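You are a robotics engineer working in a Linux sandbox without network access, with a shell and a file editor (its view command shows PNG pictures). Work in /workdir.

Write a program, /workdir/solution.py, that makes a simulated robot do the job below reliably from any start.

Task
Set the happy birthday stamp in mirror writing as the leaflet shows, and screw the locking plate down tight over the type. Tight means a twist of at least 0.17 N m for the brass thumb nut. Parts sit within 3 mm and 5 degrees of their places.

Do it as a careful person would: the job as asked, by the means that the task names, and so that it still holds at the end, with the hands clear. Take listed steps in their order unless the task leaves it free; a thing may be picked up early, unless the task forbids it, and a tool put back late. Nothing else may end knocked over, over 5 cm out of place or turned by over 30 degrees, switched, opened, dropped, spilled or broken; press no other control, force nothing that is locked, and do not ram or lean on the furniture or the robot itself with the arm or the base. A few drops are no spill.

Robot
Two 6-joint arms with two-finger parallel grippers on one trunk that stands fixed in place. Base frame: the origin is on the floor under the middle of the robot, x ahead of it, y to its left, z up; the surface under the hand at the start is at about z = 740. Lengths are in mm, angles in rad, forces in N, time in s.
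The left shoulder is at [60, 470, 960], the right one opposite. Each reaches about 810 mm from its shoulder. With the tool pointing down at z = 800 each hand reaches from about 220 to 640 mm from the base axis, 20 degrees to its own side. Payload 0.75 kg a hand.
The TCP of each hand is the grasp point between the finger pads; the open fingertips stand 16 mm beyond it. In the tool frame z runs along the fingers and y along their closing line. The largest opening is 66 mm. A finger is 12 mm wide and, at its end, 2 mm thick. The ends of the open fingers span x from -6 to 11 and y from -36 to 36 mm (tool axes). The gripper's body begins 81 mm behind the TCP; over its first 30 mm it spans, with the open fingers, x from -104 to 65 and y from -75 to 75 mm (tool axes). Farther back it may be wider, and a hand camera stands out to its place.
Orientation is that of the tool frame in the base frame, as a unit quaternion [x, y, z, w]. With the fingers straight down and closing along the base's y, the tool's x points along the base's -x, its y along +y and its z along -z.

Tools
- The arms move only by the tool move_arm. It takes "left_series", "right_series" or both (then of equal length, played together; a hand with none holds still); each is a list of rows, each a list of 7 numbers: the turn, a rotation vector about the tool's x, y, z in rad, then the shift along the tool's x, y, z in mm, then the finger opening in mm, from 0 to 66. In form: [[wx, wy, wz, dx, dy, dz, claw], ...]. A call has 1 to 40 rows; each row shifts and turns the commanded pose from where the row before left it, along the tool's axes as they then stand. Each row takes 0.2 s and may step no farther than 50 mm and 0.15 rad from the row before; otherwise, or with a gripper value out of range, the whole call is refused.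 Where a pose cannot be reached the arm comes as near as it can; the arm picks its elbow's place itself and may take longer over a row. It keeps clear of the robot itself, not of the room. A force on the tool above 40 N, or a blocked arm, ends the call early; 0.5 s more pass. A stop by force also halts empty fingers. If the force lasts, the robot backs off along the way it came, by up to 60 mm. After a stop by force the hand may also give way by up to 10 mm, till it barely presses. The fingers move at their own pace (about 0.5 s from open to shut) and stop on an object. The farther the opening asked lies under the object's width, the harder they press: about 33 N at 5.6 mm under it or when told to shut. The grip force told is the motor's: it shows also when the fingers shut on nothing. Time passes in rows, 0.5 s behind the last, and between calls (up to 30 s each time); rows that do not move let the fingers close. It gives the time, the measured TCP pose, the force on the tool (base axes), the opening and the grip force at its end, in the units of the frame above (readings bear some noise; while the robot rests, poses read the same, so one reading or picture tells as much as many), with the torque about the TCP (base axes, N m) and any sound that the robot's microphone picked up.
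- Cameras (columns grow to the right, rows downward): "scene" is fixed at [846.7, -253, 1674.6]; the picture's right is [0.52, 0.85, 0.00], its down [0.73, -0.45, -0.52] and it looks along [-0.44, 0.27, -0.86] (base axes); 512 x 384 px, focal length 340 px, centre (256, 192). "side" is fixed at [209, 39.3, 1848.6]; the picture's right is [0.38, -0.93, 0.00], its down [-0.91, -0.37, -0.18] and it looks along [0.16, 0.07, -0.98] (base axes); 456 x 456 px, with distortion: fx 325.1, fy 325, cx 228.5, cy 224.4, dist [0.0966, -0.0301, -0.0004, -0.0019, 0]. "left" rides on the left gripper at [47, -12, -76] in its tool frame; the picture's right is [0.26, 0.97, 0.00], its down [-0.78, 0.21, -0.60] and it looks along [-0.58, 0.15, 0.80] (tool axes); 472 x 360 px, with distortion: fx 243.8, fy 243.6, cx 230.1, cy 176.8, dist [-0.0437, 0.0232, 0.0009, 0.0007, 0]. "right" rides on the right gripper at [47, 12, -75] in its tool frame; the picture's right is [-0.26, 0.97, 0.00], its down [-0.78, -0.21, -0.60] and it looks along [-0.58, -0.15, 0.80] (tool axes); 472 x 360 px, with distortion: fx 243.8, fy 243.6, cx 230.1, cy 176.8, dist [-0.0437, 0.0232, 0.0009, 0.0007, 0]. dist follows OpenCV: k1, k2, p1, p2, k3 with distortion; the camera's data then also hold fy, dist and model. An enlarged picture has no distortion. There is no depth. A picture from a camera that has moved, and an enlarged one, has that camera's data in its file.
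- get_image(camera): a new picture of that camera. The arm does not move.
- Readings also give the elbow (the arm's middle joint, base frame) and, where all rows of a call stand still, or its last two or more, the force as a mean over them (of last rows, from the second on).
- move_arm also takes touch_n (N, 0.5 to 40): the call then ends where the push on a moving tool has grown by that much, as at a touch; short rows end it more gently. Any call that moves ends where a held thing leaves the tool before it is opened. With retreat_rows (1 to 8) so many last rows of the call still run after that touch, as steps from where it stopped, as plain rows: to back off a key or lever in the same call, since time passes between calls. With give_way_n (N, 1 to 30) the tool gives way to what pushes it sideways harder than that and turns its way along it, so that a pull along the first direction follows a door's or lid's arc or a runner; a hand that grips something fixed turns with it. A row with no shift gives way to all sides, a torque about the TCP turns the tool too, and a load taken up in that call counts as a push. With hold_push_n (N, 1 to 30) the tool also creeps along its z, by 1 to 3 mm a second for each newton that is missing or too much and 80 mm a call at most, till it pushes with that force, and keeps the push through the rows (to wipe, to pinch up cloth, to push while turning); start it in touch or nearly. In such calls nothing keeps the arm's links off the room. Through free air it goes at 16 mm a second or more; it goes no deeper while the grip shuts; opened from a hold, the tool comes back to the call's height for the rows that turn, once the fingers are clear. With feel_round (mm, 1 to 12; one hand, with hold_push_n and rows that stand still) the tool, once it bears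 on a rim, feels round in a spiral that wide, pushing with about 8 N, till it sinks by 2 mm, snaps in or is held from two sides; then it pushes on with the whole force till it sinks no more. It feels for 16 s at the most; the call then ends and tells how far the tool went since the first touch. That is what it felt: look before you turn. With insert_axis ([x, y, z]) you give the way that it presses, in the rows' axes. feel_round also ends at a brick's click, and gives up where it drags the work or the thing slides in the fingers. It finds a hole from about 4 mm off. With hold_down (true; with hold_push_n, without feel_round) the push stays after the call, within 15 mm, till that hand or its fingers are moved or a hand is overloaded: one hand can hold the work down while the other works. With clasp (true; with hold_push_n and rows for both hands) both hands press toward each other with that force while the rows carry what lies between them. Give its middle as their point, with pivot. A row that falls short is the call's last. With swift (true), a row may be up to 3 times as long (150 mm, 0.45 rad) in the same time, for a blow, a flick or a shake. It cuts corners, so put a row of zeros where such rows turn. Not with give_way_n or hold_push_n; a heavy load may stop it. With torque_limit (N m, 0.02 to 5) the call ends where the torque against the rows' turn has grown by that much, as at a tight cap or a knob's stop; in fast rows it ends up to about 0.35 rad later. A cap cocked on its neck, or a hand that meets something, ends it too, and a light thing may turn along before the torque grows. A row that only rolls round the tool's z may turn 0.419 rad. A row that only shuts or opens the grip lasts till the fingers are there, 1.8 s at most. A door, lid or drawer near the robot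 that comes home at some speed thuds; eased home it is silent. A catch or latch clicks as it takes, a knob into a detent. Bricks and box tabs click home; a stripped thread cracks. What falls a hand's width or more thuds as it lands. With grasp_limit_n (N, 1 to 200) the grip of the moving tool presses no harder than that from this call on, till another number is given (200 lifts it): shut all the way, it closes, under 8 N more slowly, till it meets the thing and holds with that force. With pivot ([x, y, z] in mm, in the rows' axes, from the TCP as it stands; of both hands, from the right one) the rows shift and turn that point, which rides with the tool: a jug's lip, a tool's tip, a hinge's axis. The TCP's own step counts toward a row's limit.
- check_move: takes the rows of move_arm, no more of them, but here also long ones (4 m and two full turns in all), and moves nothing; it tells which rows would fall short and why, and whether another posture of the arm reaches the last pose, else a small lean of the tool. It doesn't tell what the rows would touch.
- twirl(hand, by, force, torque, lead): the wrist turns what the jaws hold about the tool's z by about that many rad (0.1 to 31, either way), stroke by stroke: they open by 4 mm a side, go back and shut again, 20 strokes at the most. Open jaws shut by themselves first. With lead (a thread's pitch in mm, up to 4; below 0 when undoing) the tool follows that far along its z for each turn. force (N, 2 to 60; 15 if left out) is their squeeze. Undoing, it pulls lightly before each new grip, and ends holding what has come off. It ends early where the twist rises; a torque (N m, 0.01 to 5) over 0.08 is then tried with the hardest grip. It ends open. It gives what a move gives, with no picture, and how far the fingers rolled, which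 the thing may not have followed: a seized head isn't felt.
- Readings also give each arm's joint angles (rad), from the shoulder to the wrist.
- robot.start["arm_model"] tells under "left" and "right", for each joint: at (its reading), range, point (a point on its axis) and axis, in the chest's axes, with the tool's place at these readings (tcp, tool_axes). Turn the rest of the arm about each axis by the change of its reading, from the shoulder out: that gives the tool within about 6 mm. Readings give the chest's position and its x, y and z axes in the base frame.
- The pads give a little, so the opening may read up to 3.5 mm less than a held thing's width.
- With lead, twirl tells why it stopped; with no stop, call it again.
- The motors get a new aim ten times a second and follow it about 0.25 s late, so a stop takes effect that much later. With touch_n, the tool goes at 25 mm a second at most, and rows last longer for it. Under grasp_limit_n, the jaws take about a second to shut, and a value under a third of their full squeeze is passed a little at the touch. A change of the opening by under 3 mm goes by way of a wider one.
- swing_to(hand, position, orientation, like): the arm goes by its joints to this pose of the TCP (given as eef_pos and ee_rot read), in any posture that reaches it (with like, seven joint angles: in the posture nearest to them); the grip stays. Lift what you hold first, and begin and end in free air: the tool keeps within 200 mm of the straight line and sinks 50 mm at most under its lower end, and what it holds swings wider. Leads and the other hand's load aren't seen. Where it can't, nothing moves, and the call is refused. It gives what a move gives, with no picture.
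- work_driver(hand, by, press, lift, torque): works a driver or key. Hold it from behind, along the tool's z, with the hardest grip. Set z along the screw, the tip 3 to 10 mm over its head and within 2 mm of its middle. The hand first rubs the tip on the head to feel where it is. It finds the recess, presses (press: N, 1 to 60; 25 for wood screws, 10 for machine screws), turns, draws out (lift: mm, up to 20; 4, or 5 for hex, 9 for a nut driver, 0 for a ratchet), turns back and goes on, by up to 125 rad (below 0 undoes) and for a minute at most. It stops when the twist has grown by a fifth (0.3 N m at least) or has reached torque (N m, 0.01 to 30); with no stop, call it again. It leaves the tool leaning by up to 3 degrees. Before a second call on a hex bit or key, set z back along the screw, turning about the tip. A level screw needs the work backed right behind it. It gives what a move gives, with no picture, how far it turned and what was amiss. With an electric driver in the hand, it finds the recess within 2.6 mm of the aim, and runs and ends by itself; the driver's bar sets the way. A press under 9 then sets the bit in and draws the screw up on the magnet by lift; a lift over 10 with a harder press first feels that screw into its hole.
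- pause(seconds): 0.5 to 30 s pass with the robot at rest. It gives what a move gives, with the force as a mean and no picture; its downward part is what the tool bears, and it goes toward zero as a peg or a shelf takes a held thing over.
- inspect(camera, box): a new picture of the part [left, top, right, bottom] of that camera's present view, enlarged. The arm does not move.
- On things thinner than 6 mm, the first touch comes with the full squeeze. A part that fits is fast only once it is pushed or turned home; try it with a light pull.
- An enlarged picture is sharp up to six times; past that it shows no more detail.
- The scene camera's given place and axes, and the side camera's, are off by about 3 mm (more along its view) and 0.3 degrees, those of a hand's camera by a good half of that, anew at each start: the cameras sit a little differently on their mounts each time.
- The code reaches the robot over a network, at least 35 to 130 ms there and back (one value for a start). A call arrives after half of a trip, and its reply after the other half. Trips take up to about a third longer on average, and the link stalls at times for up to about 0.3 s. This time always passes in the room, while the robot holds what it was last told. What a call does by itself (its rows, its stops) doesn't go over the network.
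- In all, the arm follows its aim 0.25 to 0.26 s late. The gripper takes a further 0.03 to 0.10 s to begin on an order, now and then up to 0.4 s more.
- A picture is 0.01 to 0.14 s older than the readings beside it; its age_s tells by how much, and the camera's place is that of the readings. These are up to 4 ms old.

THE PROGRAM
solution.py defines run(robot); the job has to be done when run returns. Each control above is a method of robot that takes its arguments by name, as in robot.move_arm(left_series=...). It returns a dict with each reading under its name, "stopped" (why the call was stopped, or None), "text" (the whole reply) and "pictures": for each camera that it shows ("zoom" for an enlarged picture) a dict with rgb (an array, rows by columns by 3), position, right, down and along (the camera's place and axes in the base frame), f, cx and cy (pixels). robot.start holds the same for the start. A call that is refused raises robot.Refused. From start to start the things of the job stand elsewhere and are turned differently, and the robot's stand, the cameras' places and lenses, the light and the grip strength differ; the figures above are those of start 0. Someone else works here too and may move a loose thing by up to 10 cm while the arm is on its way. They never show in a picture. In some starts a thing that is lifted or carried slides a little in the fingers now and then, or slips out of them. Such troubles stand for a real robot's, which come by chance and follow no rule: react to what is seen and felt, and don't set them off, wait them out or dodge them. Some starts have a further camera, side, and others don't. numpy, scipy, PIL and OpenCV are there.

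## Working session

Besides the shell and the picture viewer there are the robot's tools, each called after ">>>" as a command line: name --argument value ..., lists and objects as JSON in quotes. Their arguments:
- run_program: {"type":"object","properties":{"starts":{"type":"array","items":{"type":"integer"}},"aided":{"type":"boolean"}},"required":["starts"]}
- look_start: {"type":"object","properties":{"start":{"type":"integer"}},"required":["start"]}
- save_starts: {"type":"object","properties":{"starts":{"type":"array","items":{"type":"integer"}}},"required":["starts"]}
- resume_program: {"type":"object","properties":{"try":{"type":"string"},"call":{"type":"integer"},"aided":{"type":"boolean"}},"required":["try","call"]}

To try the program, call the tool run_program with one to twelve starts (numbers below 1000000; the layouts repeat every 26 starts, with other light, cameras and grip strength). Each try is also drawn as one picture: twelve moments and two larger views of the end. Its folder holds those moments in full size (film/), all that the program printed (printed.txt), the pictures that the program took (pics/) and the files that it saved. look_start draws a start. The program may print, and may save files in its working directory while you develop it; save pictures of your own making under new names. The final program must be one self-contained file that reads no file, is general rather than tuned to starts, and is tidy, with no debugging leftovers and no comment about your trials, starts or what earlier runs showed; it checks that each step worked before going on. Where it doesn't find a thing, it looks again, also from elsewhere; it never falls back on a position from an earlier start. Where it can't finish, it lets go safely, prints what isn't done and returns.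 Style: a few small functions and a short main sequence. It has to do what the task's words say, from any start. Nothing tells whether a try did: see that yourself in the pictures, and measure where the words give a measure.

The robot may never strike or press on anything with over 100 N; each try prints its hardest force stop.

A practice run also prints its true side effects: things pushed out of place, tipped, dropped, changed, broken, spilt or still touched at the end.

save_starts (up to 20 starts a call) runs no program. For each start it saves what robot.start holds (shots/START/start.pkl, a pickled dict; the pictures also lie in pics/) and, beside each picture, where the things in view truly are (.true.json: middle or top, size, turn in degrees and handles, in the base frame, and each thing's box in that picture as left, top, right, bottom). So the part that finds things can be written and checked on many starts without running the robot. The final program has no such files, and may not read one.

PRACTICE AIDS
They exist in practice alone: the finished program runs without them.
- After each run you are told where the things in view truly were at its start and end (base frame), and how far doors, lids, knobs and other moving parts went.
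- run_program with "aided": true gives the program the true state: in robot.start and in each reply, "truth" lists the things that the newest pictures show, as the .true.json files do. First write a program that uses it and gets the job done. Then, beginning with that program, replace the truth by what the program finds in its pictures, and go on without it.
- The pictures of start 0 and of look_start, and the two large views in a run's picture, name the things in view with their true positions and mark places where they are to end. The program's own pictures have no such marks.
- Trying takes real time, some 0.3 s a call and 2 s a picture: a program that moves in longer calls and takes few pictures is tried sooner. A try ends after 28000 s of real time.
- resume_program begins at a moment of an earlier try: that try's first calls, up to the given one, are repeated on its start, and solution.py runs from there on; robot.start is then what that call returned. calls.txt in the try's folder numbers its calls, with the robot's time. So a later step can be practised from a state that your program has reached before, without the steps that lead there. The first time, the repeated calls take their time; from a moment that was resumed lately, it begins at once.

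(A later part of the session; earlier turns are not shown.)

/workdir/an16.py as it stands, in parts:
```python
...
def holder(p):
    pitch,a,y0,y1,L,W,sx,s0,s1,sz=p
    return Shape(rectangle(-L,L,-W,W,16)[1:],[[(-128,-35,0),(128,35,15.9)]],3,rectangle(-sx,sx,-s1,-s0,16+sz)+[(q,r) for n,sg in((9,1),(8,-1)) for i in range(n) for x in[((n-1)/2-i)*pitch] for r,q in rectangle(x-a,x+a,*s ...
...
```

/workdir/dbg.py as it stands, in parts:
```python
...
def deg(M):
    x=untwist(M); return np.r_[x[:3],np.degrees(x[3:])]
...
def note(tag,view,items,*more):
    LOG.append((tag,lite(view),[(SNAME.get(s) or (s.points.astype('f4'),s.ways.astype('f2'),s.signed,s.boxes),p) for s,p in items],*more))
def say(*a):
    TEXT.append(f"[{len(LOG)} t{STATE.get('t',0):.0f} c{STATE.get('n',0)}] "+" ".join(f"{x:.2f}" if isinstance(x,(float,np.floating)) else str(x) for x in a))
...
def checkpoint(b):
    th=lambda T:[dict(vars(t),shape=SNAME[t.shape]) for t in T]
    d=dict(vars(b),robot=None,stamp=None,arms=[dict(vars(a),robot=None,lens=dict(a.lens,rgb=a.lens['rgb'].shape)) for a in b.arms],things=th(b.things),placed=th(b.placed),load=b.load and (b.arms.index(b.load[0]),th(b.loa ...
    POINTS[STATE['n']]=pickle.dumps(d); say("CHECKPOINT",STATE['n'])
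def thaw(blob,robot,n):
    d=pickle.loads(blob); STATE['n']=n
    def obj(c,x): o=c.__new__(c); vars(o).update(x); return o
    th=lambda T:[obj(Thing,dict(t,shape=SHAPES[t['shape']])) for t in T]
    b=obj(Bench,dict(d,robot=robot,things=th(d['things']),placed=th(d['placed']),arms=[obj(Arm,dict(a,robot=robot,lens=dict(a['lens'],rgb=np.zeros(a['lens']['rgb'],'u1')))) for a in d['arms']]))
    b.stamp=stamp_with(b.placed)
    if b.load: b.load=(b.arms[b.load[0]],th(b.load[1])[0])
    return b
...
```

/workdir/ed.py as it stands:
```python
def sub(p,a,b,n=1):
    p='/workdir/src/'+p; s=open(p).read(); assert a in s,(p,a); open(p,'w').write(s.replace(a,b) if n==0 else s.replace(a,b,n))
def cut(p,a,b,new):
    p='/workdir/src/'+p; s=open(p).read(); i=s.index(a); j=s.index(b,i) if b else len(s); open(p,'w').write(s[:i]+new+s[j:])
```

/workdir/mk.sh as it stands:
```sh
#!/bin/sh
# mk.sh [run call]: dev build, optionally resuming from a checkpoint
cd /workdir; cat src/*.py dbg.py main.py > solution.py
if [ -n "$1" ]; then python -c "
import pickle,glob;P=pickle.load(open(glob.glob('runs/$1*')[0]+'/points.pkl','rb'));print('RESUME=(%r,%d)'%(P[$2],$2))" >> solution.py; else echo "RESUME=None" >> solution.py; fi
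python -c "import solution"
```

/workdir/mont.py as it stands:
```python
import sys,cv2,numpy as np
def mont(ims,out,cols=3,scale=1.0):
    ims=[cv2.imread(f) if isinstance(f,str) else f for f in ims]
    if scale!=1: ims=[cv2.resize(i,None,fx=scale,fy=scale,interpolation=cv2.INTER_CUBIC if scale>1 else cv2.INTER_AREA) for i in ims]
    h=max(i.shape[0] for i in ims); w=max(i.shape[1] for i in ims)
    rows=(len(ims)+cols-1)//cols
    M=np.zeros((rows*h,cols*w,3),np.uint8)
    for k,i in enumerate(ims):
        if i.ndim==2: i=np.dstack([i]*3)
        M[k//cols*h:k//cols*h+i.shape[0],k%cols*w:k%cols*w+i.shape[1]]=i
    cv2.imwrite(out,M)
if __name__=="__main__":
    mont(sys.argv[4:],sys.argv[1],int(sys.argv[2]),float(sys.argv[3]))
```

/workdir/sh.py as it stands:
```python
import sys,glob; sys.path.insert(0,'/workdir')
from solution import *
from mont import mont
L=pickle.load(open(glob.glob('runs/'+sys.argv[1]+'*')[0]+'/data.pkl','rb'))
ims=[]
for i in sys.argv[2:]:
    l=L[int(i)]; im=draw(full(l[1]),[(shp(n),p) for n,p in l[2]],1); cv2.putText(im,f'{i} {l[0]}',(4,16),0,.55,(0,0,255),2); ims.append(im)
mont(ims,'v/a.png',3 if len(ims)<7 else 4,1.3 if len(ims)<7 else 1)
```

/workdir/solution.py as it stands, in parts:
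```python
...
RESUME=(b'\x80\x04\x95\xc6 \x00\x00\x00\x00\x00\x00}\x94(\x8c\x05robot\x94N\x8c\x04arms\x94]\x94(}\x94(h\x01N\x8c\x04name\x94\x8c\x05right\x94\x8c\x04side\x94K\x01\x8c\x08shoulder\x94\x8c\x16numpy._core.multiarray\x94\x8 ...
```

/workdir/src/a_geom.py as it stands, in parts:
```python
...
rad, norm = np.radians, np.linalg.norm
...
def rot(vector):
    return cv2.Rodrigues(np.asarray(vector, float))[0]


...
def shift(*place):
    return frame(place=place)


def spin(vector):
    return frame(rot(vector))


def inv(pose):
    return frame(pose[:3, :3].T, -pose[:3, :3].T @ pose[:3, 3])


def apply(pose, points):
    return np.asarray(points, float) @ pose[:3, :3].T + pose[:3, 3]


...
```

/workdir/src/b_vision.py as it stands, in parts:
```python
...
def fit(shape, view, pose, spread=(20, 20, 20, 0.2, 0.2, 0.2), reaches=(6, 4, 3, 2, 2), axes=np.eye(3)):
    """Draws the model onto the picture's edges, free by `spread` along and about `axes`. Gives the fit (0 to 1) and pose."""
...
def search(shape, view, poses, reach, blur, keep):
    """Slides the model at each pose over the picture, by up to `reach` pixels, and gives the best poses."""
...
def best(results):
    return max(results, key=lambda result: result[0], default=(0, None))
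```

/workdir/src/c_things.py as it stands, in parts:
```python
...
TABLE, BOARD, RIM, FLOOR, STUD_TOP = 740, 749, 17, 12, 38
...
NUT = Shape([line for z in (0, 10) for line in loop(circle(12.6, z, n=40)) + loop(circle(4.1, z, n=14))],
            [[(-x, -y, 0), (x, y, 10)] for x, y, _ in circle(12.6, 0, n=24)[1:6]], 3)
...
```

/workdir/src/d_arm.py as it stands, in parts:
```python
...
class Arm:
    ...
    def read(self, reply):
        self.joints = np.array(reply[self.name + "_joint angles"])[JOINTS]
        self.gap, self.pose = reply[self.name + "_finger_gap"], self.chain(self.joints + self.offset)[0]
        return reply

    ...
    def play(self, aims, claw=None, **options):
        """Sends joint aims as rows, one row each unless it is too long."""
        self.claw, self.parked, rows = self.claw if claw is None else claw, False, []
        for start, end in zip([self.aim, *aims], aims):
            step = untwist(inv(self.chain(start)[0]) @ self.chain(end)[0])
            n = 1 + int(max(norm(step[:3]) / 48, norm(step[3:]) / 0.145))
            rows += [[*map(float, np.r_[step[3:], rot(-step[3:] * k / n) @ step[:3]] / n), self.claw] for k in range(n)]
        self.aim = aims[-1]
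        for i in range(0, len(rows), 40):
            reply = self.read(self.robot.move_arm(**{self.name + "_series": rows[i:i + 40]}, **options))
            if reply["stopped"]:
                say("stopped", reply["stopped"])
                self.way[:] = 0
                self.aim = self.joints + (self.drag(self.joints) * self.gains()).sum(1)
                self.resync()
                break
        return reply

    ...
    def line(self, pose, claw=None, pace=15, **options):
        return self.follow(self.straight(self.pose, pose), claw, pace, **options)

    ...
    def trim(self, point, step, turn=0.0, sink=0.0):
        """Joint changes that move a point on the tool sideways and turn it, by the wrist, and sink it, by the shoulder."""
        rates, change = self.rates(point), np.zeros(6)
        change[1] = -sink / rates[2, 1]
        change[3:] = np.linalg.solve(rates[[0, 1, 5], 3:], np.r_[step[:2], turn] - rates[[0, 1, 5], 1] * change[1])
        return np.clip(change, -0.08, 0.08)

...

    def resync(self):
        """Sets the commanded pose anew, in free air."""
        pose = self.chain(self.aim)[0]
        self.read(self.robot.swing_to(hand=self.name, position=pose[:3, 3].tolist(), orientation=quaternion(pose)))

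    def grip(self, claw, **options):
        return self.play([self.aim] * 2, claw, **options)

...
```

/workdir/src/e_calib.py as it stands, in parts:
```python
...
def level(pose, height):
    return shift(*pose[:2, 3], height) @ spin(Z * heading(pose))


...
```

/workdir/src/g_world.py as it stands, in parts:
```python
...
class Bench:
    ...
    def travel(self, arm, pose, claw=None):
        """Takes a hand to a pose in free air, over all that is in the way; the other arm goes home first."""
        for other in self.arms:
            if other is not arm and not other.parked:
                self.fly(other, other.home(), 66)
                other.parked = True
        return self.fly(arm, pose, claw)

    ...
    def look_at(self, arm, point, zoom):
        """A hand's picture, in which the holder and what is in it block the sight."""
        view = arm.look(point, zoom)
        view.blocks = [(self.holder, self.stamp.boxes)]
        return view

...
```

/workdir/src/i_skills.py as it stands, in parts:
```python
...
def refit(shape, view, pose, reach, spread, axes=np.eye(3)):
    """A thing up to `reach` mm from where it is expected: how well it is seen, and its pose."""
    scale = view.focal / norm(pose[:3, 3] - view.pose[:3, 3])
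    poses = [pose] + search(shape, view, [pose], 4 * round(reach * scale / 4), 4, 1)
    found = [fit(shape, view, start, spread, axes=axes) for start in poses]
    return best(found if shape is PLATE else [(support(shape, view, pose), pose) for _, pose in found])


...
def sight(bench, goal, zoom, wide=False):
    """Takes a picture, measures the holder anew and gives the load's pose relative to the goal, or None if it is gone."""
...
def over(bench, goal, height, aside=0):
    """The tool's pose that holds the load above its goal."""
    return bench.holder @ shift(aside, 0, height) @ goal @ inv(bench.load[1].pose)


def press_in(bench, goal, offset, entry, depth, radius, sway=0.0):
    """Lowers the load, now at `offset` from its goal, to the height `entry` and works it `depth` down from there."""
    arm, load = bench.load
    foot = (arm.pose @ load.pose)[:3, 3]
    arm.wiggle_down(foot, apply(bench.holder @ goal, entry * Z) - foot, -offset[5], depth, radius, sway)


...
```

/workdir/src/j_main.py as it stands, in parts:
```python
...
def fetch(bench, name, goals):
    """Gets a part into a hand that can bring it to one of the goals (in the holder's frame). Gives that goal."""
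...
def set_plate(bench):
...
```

View /workdir/runs/025_start0/film.png

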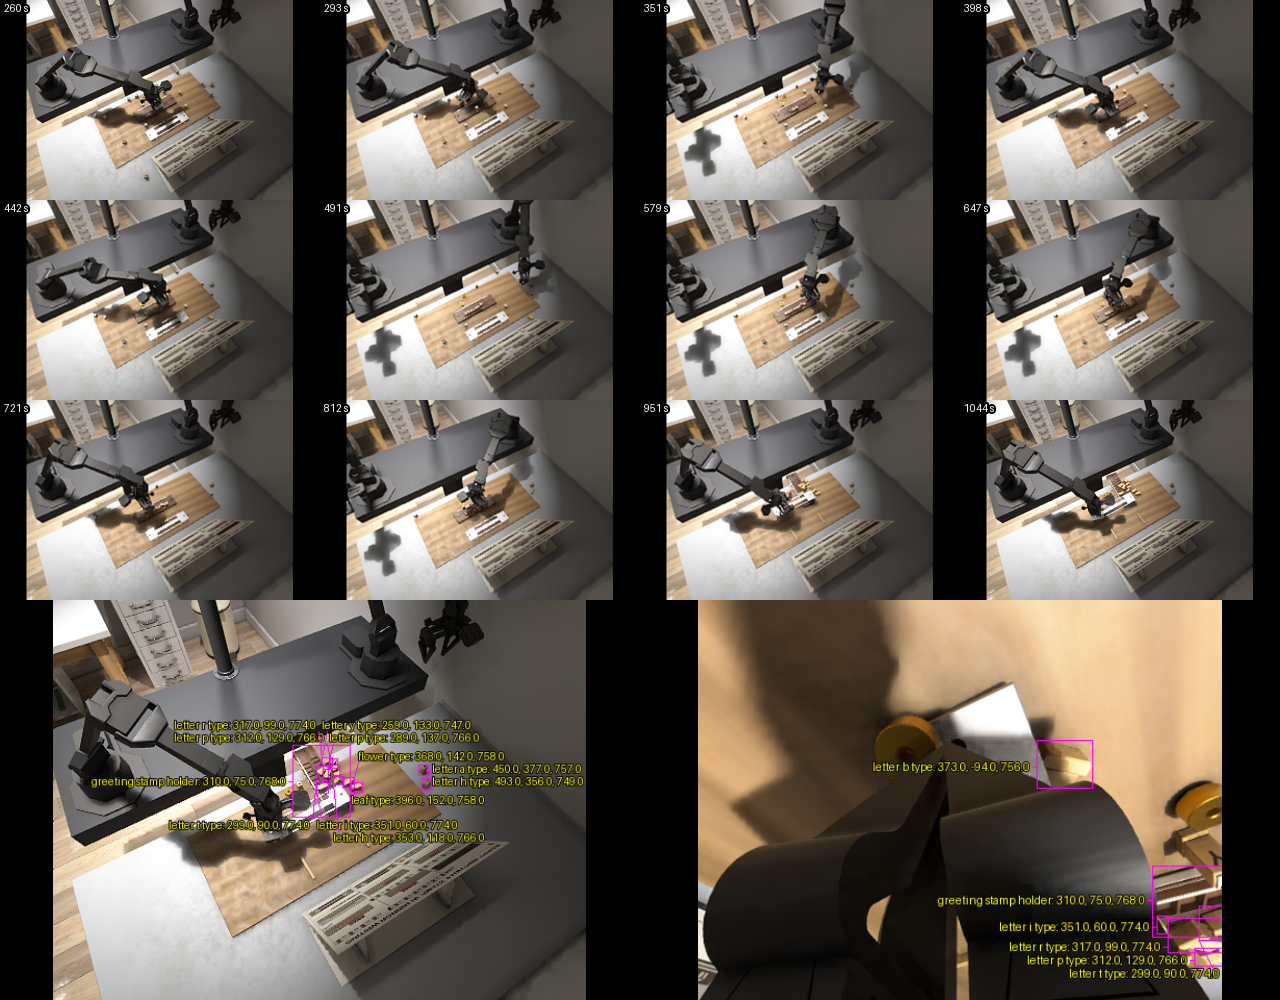

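```bash
cd /workdir; paste runs/024*/calls.txt runs/025*/calls.txt | awk 'NR%25==0 || (NR>365&&NR<395&&NR%3==0)' | head -32; cat runs/025*/printed.txt | head
```

```text
25 80.8 s inspect	25 80.8 s inspect
50 137.1 s inspect	50 137.1 s inspect
75 200.1 s inspect	75 200.1 s inspect
100 265.4 s move_arm	100 265.4 s move_arm
125 304.1 s inspect	125 304.0 s inspect
150 352.9 s move_arm	150 352.7 s move_arm
175 393.1 s inspect	175 392.8 s inspect
200 435.2 s move_arm	200 434.5 s move_arm
225 479.5 s move_arm	225 478.6 s move_arm
250 523.8 s move_arm	250 522.7 s move_arm
275 567.5 s move_arm	275 566.4 s move_arm
300 611.7 s move_arm	300 610.3 s move_arm
325 652.8 s move_arm	325 651.4 s move_arm
350 698.1 s move_arm	350 696.8 s move_arm
366 732.1 s move_arm	366 730.8 s move_arm
369 743.3 s move_arm	369 741.9 s move_arm
372 747.0 s move_arm	372 745.7 s move_arm
375 750.5 s inspect	375 749.2 s inspect
378 766.2 s move_arm	378 764.9 s move_arm
381 769.5 s move_arm	381 768.2 s move_arm
384 777.3 s move_arm	384 776.0 s move_arm
387 787.4 s inspect	387 785.9 s inspect
390 791.8 s move_arm	390 790.2 s move_arm
393 794.9 s inspect	393 793.3 s inspect
400 806.8 s inspect	400 805.2 s inspect
425 845.3 s move_arm	425 848.0 s move_arm
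450 890.2 s move_arm	450 892.8 s move_arm
475 948.4 s move_arm	475 942.2 s move_arm
500 1020.0 s inspect	500 986.9 s inspect
525 1116.0 s swing_to	525 1044.3 s twirl
cpu 10 t 1044.3
```

```bash
cd /workdir
cat > main.py <<'E'
@dev
def run(robot):
    bench=thaw(RESUME[0],robot,RESUME[1])
    set_plate(bench)
    goal=fetch(bench,"nut",[shift(112,0,STUD_TOP)@spin(Z*a) for a in rad(np.arange(0,360,30))])
    arm,load=bench.load; checkpoint(bench)
    bench.travel(arm,over(bench,goal,25)); o=sight(bench,goal,1.3,True)
    arm.line(over(bench,goal,4)); o=sight(bench,goal,1.5); checkpoint(bench)
    press_in(bench,goal,o,0,4,1.8); o=sight(bench,goal,1.5); checkpoint(bench)
    for i in range(4):
        r=arm.read(robot.twirl(hand=arm.name,by=6.3,lead=1.5)); say(r['stopped'],arm.gap,[k for k in r if k not in robot.start])
        v=bench.look_at(arm,apply(arm.pose,16*Z),2); sc,p=refit(NUT,v,arm.pose@load.pose,5,(3,3,5,.05,.05,.01)); note('nut',v,[(NUT,p)]); say('nut',sc,deg(inv(bench.holder@goal)@p),deg(inv(bench.holder@goal)@arm.pose))
E
./mk.sh 018 83
```

```text
(no output)
```

>>> resume_program --try "018_start0" --call 83

```text
start 0: the program ran to its end; ended at 423 s after 41 calls; force stops 0; side effects: none; picture: runs/026_start0/film.png
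truly, at the start (base frame, mm): greeting stamp holder middle [410.0, -15.0, 768.0], turned -90.0 degrees; leaf type middle [345.0, 86.0, 766.0], turned -137.0 degrees; flower type middle [418.0, 324.0, 766.0], turned 56.0 degrees; letter h type middle [508.0, 321.0, 766.0], turned 2.0 degrees; letter a type middle [450.0, 377.0, 757.0], turned 92.0 degrees; letter p type middle [286.0, -76.0, 766.0], turned 42.0 degrees; letter p type middle [339.0, -137.0, 766.0], turned 25.0 degrees; letter y type middle [323.0, -293.0, 766.0], turned -84.0 degrees; flower type middle [400.0, 162.0, 766.0], turned 42.0 degrees; leaf type middle [628.0, 224.0, 755.0], turned -82.0 degrees; letter b type middle [504.0, -262.0, 766.0], turned 144.0 degrees; letter i type middle [481.0, -119.0, 766.0], turned -117.0 degrees; letter r type middle [250.0, 247.0, 757.0], turned 103.0 degrees; letter t type middle [497.0, 137.0, 766.0], turned 172.0 degrees; letter h type middle [281.0, -127.0, 766.0], turned 63.0 degrees; letter d type middle [284.0, 67.0, 766.0], turned 171.0 degrees
truly, at the end (base frame, mm): greeting stamp holder middle [405.0, -20.0, 768.0], turned -92.0 degrees; leaf type middle [345.0, 86.0, 766.0], turned -137.0 degrees; flower type middle [418.0, 324.0, 766.0], turned 56.0 degrees; letter h type middle [508.0, 321.0, 766.0], turned 2.0 degrees; letter a type middle [450.0, 377.0, 757.0], turned 92.0 degrees; letter p type middle [286.0, -76.0, 766.0], turned 42.0 degrees; letter p type middle [339.0, -137.0, 766.0], turned 25.0 degrees; letter y type middle [323.0, -293.0, 766.0], turned -84.0 degrees; flower type middle [400.0, 162.0, 766.0], turned 42.0 degrees; leaf type middle [628.0, 224.0, 755.0], turned -82.0 degrees; letter b type middle [504.0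, -262.0, 766.0], turned 144.0 degrees; letter i type middle [481.0, -119.0, 766.0], turned -118.0 degrees; letter r type middle [250.0, 247.0, 757.0], turned 103.0 degrees; letter t type middle [497.0, 137.0, 766.0], turned 172.0 degrees; letter h type middle [281.0, -127.0, 766.0], turned 63.0 degrees; letter d type middle [284.0, 67.0, 766.0], turned 170.0 degrees
cpu 5 t 422.4
```

```bash
cd /workdir; cat runs/026*/log.txt | cut -c1-330 | head -70
```

```text
[0 t0 c83] CHECKPOINT 83
[0 t0 c83] plan plate [537. -14. 759.] right 5.47 True tilt 30.00 282
[1 t236 c86]   hover 0.79 [-3.74 -7.9  -0.36 -0.74 -0.27 -0.3 ]
[1 t238 c87]   settle [-1.55 -2.73 -2.56]
[1 t243 c92]   held 0.70 [-0.85 -0.22 -1.5  -0.1   0.56  0.27] 58.00
[2 t243 c92] CHECKPOINT 92
[2 t245 c94]   held 0.71 [-0.01 -0.06 -0.21  0.16  0.14 -0.06] 58.00
[2 t245 c94]   holder 0.76 [ 2.46  0.19 -2.28  0.15 -0.18 -0.2 ] load [ 0.1   0.54 36.8   0.49  0.6   0.4 ]
[3 t247 c96]   held 0.73 [ 0.03 -0.07  0.11  0.04 -0.01 -0.03] 58.00
[3 t247 c96]   holder 0.68 [-0.68 -0.4   0.53  0.02  0.05 -0.03] load [-0.25  1.07 26.32  0.18  0.27  0.24]
[4 t251 c98]   held 0.68 [ 0.04 -0.01  0.14 -0.02 -0.05  0.  ] 58.00
[4 t251 c98]   holder 0.73 [ 1.55 -1.85  0.65 -0.01 -0.07  0.1 ] load [ 1.41 -0.02 11.22 -0.27  0.36  0.22]
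[5 t256 c100]   held 0.66 [ 0.    0.02  0.12 -0.07 -0.34  0.04] 58.00
[5 t256 c100]   holder 0.68 [ 1.74 -1.18  0.06 -0.06  0.22  0.14] load [ 1.57 -0.19  0.06 -0.12  0.77  0.17]
[7 t259 c103] SET plate 0.71 [-1.21  0.59  1.3   0.04  0.45  0.12]
[7 t259 c103] CHECKPOINT 103
[7 t259 c103] plan nut [352. -71. 746.] right 0.46 True tilt 0.35 77
[8 t264 c105]   hover 0.64 [-1.18 -1.7   5.57 -1.92  0.31  0.03]
[8 t266 c106]   settle [-1.24 -3.4  -0.82]
[8 t270 c110]   held 0.61 [-1.05 -0.63  2.01 -0.19  1.1   0.  ] 23.60
[9 t270 c110] CHECKPOINT 110
[9 t272 c112]   held 0.62 [ 0.06  0.01 -0.56 -0.11  0.75 -0.  ] 23.60
[9 t272 c112]   holder 0.64 [-0.63 -2.16  1.35 -0.22 -0.17  0.46] load [-0.11  0.25 19.21 -0.32  0.65 -0.48]
[10 t274 c114]   held 0.63 [ 0.    0.07  0.08 -0.06  0.12 -0.  ] 23.60
[10 t274 c114]   holder 0.58 [ 0.78  0.25 -0.14 -0.22  0.05 -0.09] load [ 0.93 -0.15  3.75 -0.39  0.18 -0.21]
[11 t274 c114] CHECKPOINT 114
[11 t278 c116]   held 0.66 [-0.03  0.05  0.06 -0.04  0.06 -0.  ] 23.60
[11 t278 c116]   holder 0.39 [-1.7  -2.86 -3.66  0.09 -0.12 -0.12] load [ 1.33 -1.31 -2.83 -0.41  0.57  0.67]
[12 t278 c116] CHECKPOINT 116
[12 t307 c117] None 38.10 ['left_mean force', 'right_mean force', 'fingers rolled', 'strokes']
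[13 t307 c118] nut 0.51 [ 1.55 -3.68 -7.52 -0.03 -0.99  0.66] [ -1.04  -3.81   4.66 -24.45 177.55  -1.54]
[13 t336 c119] None 37.90 ['left_mean force', 'right_mean force', 'fingers rolled', 'strokes']
[14 t336 c120] nut 0.48 [-0.78 -2.99 -7.57 -0.36 -1.33  1.  ] [ -3.47  -2.82   4.34 -24.89 176.68  -1.67]
[14 t382 c121] None 65.90 ['left_mean force', 'right_mean force', 'fingers rolled', 'strokes']
[15 t382 c122] nut 0.49 [-3.68 -7.39 -8.91 -0.28 -1.53 -0.97] [  1.52  -5.43   3.66 -21.72 176.22  -1.19]
[15 t422 c123] None 38.20 ['left_mean force', 'right_mean force', 'fingers rolled', 'strokes']
[16 t422 c124] nut 0.61 [ -1.71  -1.09 -10.2    0.25   1.95  -1.32] [ -1.78  -2.79   0.82 -21.12 176.16  -1.62]
```

```bash
cd /workdir; python sh.py 026 6 10 11 12 13 15
```

```text
(no output)
```

View /workdir/v/a.png

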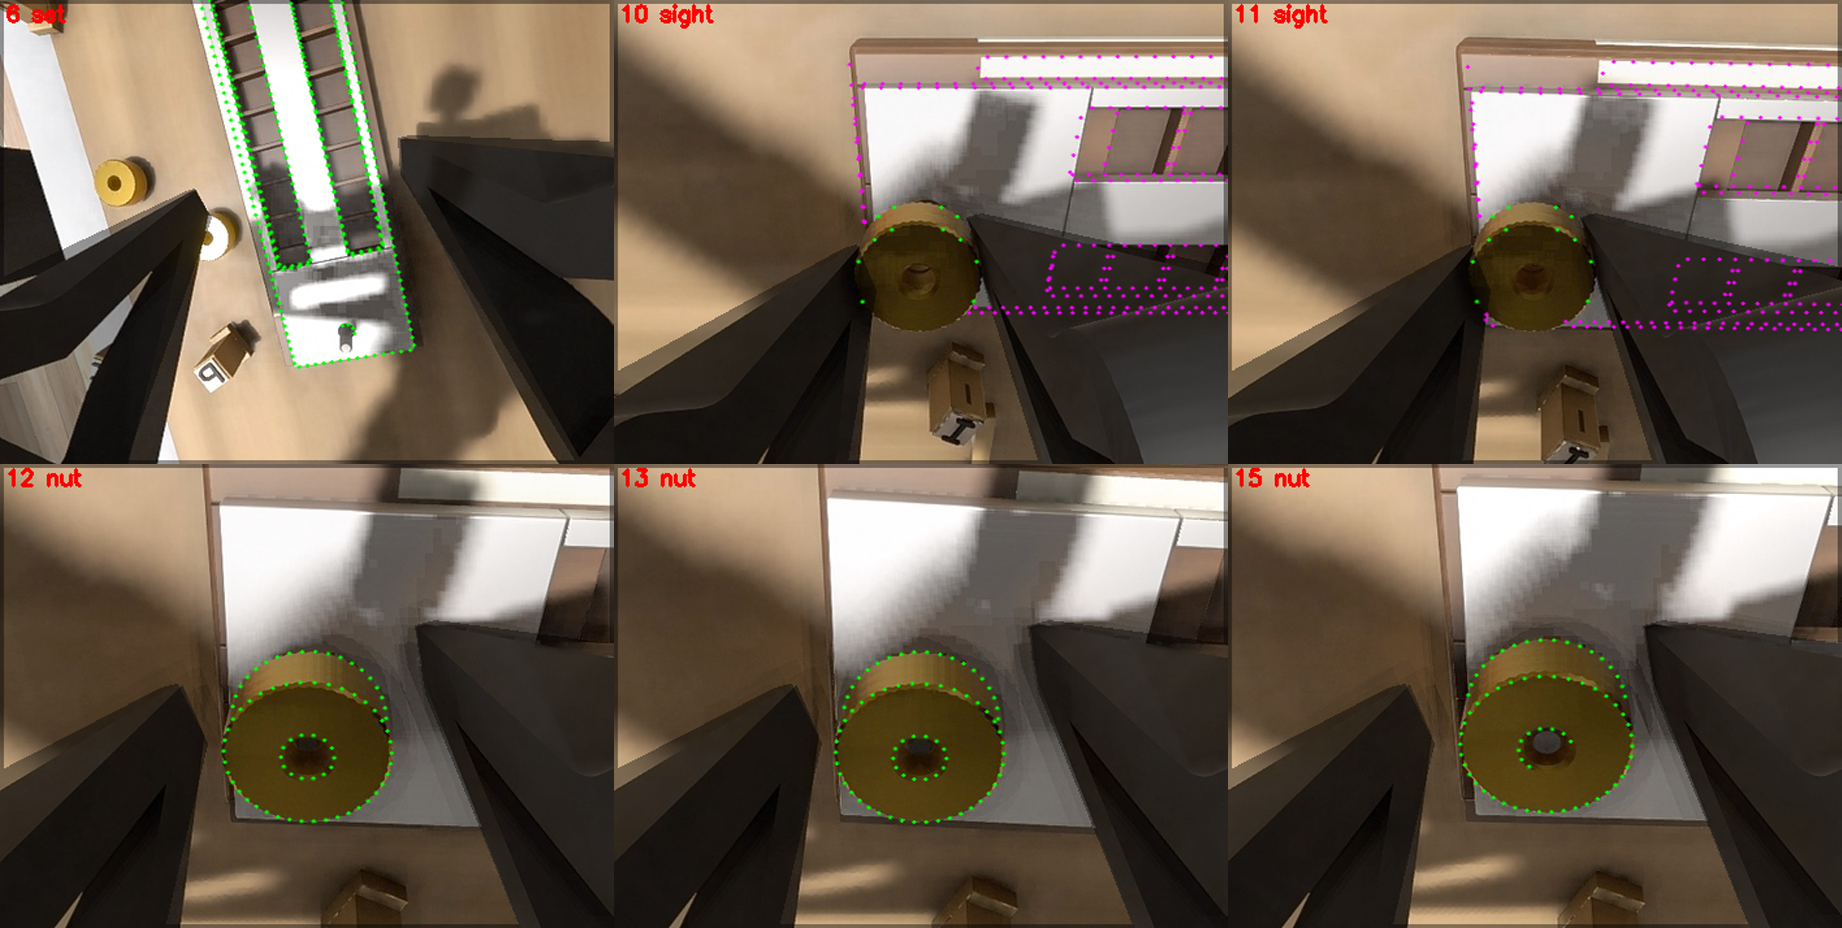

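```bash
cd /workdir; python - <<'E'
from ed import *
sub('d_arm.py','''            n = 1 + int(max(norm(step[:3]) / 48, norm(step[3:]) / 0.145))
            rows += [[*map(float, np.r_[step[3:], rot(-step[3:] * k / n) @ step[:3]] / n), self.claw] for k in range(n)]''','''            n = 1 + int(max(norm(step[:3]) / 48, norm(step[3:]) / (0.145 if any((end - start)[:5]) else 0.41)))
            rows += [[*(np.r_[step[3:], rot(-step[3:] * k / n) @ step[:3]] / n).round(7).tolist(), self.claw] for k in range(n)]''')
sub('d_arm.py','    def resync(','''    def roll(self, angle, step, claw, **options):
        """Sets the fingers, then turns the last joint alone to `angle`, counted clockwise from above."""
        change = angle * self.side - self.aim[5]
        turns = np.linspace(0, change, 1 + int(np.ceil(abs(change) / step)))
        return self.play([self.aim + np.eye(6)[5] * turn for turn in turns], claw, **options)

    def resync(''')
E
cat > main.py <<'E'
@dev
def run(robot):
    bench=thaw(RESUME[0],robot,RESUME[1])
    set_plate(bench)
    goal=fetch(bench,"nut",[shift(112,0,STUD_TOP)@spin(Z*a) for a in rad(np.arange(0,360,30))])
    arm,load=bench.load
    bench.travel(arm,over(bench,goal,25)); o=sight(bench,goal,1.3,True)
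    arm.line(over(bench,goal,4)); o=sight(bench,goal,1.5)
    press_in(bench,goal,o,0,4,1.8); o=sight(bench,goal,1.5); checkpoint(bench)
    n=arm.name; nut=arm.pose@load.pose
    def rd(tag,r): say(tag,r['stopped'],arm.gap,'F',np.array(r[n+'_contact_force']),'T',r[n+'_wrist_torque'][2],'q5',arm.joints[5],'lag',((arm.aim-arm.joints)*1e3).round(),r.get('sound',''))
    def look():
        nonlocal nut
        v=bench.look_at(arm,apply(arm.pose,16*Z),1.3); v.blocks=[]
        sc,p=refit(NUT,v,level(nut,nut[2,3]),6,(3,3,3,.02,.02,.01)); v.blocks=[(p,NUT.boxes)]
        s2,h=best(fit(bench.stamp,v,q,(4,4,4,.008,.008,.05)) for q in search(bench.stamp,v,[shift(*(p-nut)[:2,3],0)@bench.holder@shift(112,0,0)@spin(Z*a)@shift(-112,0,0) for a in rad(np.arange(-12,12.1,2))],12,3,3))
        note('nut',v,[(NUT,p),(bench.stamp,h)]); nut=p; bench.holder=h
        say('nut',sc,s2,'in holder',deg(inv(h)@p)[:3],'in tool',deg(inv(arm.pose)@p)[:3],'holder',deg(h)[[0,1,2,5]]); return (inv(h)@p)[2,3]
    rd('first',arm.roll(2.9,.4,0))
    for i in range(16):
        arm.roll(-2.9,.4,36); z=look()
        tool=arm.pose.copy(); tool[:3,3]=nut[:3,3]+Z*17.5; miss=(tool-arm.pose)[:3,3]
        tip=apply(arm.pose,12*Z); miss=nut[:3,3]+Z*5.5-tip
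        ch=arm.trim(tip,miss*(norm(miss[:2])>1.2),0,np.clip(-miss[2]+1,0,4)*(miss[2]<0)); arm.play([arm.aim+ch])
        r=arm.roll(2.9,.4 if z>24 else .15,0,torque_limit=.08); rd('stroke',r)
        if r['stopped']: break
    checkpoint(bench)
    arm.roll(-1,.4,36); look(); arm.grip(0)
    for k in range(24):
        r=arm.roll(arm.aim[5]*arm.side+.04,.04,0); rd('inc',r)
        if k%6==5: look()
E
./mk.sh 018 83
```

```text
(no output)
```

>>> resume_program --try "018_start0" --call 83

```text
start 0: the program ran to its end; ended at 403 s after 97 calls; force stops 0; side effects: type nut0 is still touched; picture: runs/027_start0/film.png
truly, at the start (base frame, mm): greeting stamp holder middle [410.0, -15.0, 768.0], turned -90.0 degrees; leaf type middle [345.0, 86.0, 766.0], turned -137.0 degrees; flower type middle [418.0, 324.0, 766.0], turned 56.0 degrees; letter h type middle [508.0, 321.0, 766.0], turned 2.0 degrees; letter a type middle [450.0, 377.0, 757.0], turned 92.0 degrees; letter p type middle [286.0, -76.0, 766.0], turned 42.0 degrees; letter p type middle [339.0, -137.0, 766.0], turned 25.0 degrees; letter y type middle [323.0, -293.0, 766.0], turned -84.0 degrees; flower type middle [400.0, 162.0, 766.0], turned 42.0 degrees; leaf type middle [628.0, 224.0, 755.0], turned -82.0 degrees; letter b type middle [504.0, -262.0, 766.0], turned 144.0 degrees; letter i type middle [481.0, -119.0, 766.0], turned -117.0 degrees; letter r type middle [250.0, 247.0, 757.0], turned 103.0 degrees; letter t type middle [497.0, 137.0, 766.0], turned 172.0 degrees; letter h type middle [281.0, -127.0, 766.0], turned 63.0 degrees; letter d type middle [284.0, 67.0, 766.0], turned 171.0 degrees
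truly, at the end (base frame, mm): greeting stamp holder middle [433.0, -19.0, 768.0], turned -108.0 degrees; leaf type middle [345.0, 86.0, 766.0], turned -137.0 degrees; flower type middle [418.0, 324.0, 766.0], turned 55.0 degrees; letter h type middle [508.0, 321.0, 766.0], turned 2.0 degrees; letter a type middle [450.0, 377.0, 757.0], turned 92.0 degrees; letter p type middle [286.0, -76.0, 766.0], turned 42.0 degrees; letter p type middle [339.0, -137.0, 766.0], turned 25.0 degrees; letter y type middle [323.0, -293.0, 766.0], turned -84.0 degrees; flower type middle [400.0, 162.0, 766.0], turned 42.0 degrees; leaf type middle [628.0, 224.0, 755.0], turned -82.0 degrees; letter b type middle [504.0, -262.0, 766.0], turned 144.0 degrees; letter i type middle [481.0, -119.0, 766.0], turned -118.0 degrees; letter r type middle [250.0, 247.0, 757.0], turned 103.0 degrees; letter t type middle [497.0, 137.0, 766.0], turned 172.0 degrees; letter h type middle [281.0, -127.0, 766.0], turned 63.0 degrees; letter d type middle [284.0, 67.0, 766.0], turned 170.0 degrees
cpu 14 t 402.7
```

```bash
cd /workdir; sed -n '/CHECKPOINT 11[4-9]/,$p' runs/027*/log.txt | sed -E 's/ +/ /g' | cut -c1-230 | head -90
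```

```text
[12 t280 c115] CHECKPOINT 115
[12 t282 c116] first None 23.90 F [-0.5 -0.4 0.8] T 0.02 q5 2.89 lag [ 1. -18. 1. -0. -3. 10.] 
[13 t286 c118] nut 0.56 0.62 in holder [111.72 -1.52 30.55] in tool [-1.08 -0.57 14.9 ] holder [412.49 -18.86 747.17 -91.08]
[13 t292 c120] stroke None 23.80 F [-0.1 -0.8 1.4] T 0.08 q5 2.89 lag [ 1. -18. -2. -5. -5. 11.] 
[14 t296 c122] nut 0.58 0.62 in holder [111.99 -1.45 30.04] in tool [-2.06 -1.09 14.78] holder [411.77 -19.01 747.31 -91.54]
[14 t302 c124] stroke None 23.50 F [ 1.1 -0.4 0.2] T 0.04 q5 2.88 lag [ -1. -19. -2. -1. -1. 15.] 
[15 t306 c126] nut 0.58 0.59 in holder [112.11 -0.78 29.54] in tool [ 1.69 -1.69 15.13] holder [409.57 -17.36 746.6 -91.59]
[15 t314 c128] stroke None 23.30 F [ 0.9 -0.1 0.6] T 0.07 q5 2.89 lag [ -1. -19. -4. -4. -1. 6.] 
[16 t318 c130] nut 0.60 0.58 in holder [111.99 -1.03 28.1 ] in tool [-1.64 -0.63 15.39] holder [408.39 -17.48 746.31 -92.05]
[16 t326 c132] stroke None 23.80 F [ 0.6 -0.3 -1. ] T 0.02 q5 2.90 lag [ -2. -21. -4. -1. -1. 1.] 
[17 t330 c134] nut 0.56 0.57 in holder [112.43 -0.98 27.4 ] in tool [-0.43 -0.85 16.4 ] holder [408.55 -16.7 746.44 -92.68]
[17 t337 c136] stroke None 23.40 F [-0.2 -0.3 0.6] T 0.05 q5 2.90 lag [ -1. -21. -2. -1. 1. 3.] 
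[18 t341 c138] nut 0.56 0.54 in holder [112.48 -1.22 25.73] in tool [-0.43 -0.85 17.15] holder [408.53 -16.45 746.85 -92.11]
[18 t347 c140] stroke None 23.70 F [ 0.5 -0.3 0.2] T 0.05 q5 2.89 lag [ -1. -23. -4. 1. 2. 10.] 
[19 t351 c142] nut 0.60 0.51 in holder [111.94 -1.28 24.75] in tool [-0.21 -0.75 16.93] holder [407.13 -18.08 745.96 -91.4 ]
[19 t358 c144] stroke None 23.80 F [-0.2 -0.3 0.1] T 0.06 q5 2.90 lag [ -2. -23. -4. -1. 1. 4.] 
[20 t362 c146] nut 0.55 0.58 in holder [111.67 -0.77 23.77] in tool [ 0.22 -1. 17.77] holder [407. -18.11 746.18 -92.15]
[20 t368 c148] stopped stopped in row 14 (right hand): the torque grew by the amount asked; the commanded pose is now the measured one
[20 t369 c149] stroke stopped in row 14 (right hand): the torque grew by the amount asked; the commanded pose is now the measured one 23.70 F [ 1.3 0.9 -0.1] T -0.15 q5 -1.08 lag [ 0. -20. -8. -0. 0. 4.] 
[20 t369 c149] CHECKPOINT 149
[21 t370 c151] nut 0.61 0.55 in holder [110.58 0.76 21.58] in tool [-1.23 0.88 19.04] holder [407.12 -18.31 745.87 -92.53]
[21 t373 c153] inc None 23.80 F [-1. 0.6 -0.3] T 0.12 q5 -0.97 lag [ 0. -20. -10. 3. 2. 12.] 
[21 t374 c154] inc None 23.80 F [-0.9 -0.1 -0.1] T 0.17 q5 -0.93 lag [ -2. -20. -8. 2. -1. 12.] 
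[21 t376 c155] inc None 23.80 F [0.7 0.2 0.9] T 0.16 q5 -0.89 lag [ -2. -20. -10. 3. 0. 10.] 
[21 t377 c156] inc None 23.80 F [-0.6 -0.4 -0.5] T 0.14 q5 -0.85 lag [ -2. -20. -10. 3. -3. 10.] 
[21 t378 c157] inc None 23.80 F [-0.6 -1. -0.3] T 0.16 q5 -0.81 lag [ -4. -20. -10. 3. -1. 5.] 
[21 t379 c158] inc None 23.80 F [0.9 0.8 0. ] T 0.21 q5 -0.76 lag [ -4. -20. -8. 2. 0. 4.] 
[22 t379 c159] nut 0.51 0.56 in holder [110.37 1.43 20.94] in tool [-1.36 -0.35 19.43] holder [416.69 -17.28 746.24 -98. ]
[22 t382 c160] inc None 23.20 F [-0.3 -1.5 -0.1] T 0.18 q5 -0.74 lag [ -4. -20. -10. 3. -1. 17.] 
[22 t383 c161] inc None 23.20 F [ 0.3 0.7 -0.2] T 0.20 q5 -0.68 lag [ -4. -20. -8. 3. -1. 4.] 
[22 t384 c162] inc None 23.20 F [-0.5 0.3 0.5] T 0.14 q5 -0.65 lag [ -4. -20. -8. 2. -1. 9.] 
[22 t386 c163] inc None 23.20 F [ 0.1 -0.2 0.3] T 0.19 q5 -0.61 lag [ -4. -20. -8. 3. 0. 9.] 
[22 t387 c164] inc None 23.20 F [-0.8 -0.1 -0.4] T 0.16 q5 -0.58 lag [ -6. -20. -8. 2. -3. 16.] 
[22 t388 c165] inc None 23.20 F [-1.9 0.4 -1.2] T 0.16 q5 -0.53 lag [ -4. -20. -8. 2. -3. 11.] 
[23 t388 c166] nut 0.46 0.59 in holder [110. 1.8 20.38] in tool [-1.98 -0.61 20.26] holder [ 432.68 -20.88 746.05 -106.58]
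[23 t390 c167] inc None 23.50 F [ 0. -0.3 0. ] T 0.20 q5 -0.48 lag [ -4. -20. -8. 3. 0. 3.] 
[23 t391 c168] inc None 23.50 F [-1. 0.2 1.4] T 0.18 q5 -0.45 lag [ -6. -20. -8. -0. -3. 12.] 
[23 t392 c169] inc None 23.60 F [0.4 0.1 1.2] T 0.26 q5 -0.41 lag [ -6. -20. -10. 3. -3. 10.] 
[23 t393 c170] inc None 23.60 F [-1.8 -0.7 1.4] T 0.28 q5 -0.37 lag [ -6. -20. -10. 3. -3. 14.] 
[23 t394 c171] inc None 23.60 F [0.1 0. 1.7] T 0.29 q5 -0.33 lag [ -6. -20. -10. 3. -1. 12.] 
[23 t395 c172] inc None 23.40 F [-0.6 -1.2 1.8] T 0.30 q5 -0.29 lag [ -6. -18. -10. 3. -1. 13.] 
[24 t395 c173] nut 0.48 0.62 in holder [110.4 2.07 20.5 ] in tool [-2.34 0.05 19.83] holder [ 435.18 -20.44 746.8 -108.25]
[24 t397 c174] inc None 23.40 F [0.1 1.2 1.4] T 0.34 q5 -0.25 lag [ -6. -18. -10. -0. -1. 11.] 
[24 t398 c175] inc None 23.40 F [-1.7 0.2 1.7] T 0.39 q5 -0.22 lag [ -6. -18. -12. -0. -1. 18.] 
[24 t399 c176] inc None 23.40 F [-1.1 0.3 3.6] T 0.35 q5 -0.18 lag [ -6. -18. -12. 2. -1. 16.] 
[24 t400 c177] inc None 23.70 F [-2.2 -1.2 1.6] T 0.37 q5 -0.14 lag [ -6. -18. -12. 2. -3. 20.] 
[24 t402 c178] inc None 23.40 F [-2.4 -1. 2.5] T 0.39 q5 -0.09 lag [ -6. -18. -12. 2. -3. 13.] 
[24 t403 c179] inc None 23.40 F [-2. -1.3 0.2] T 0.35 q5 -0.05 lag [ -6. -18. -12. 2. -5. 14.] 
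[25 t403 c180] nut 0.48 0.52 in holder [104.75 2.08 22.32] in tool [-3.87 0.14 19.55] holder [ 434.65 -26.49 744.11 -108.89]
```

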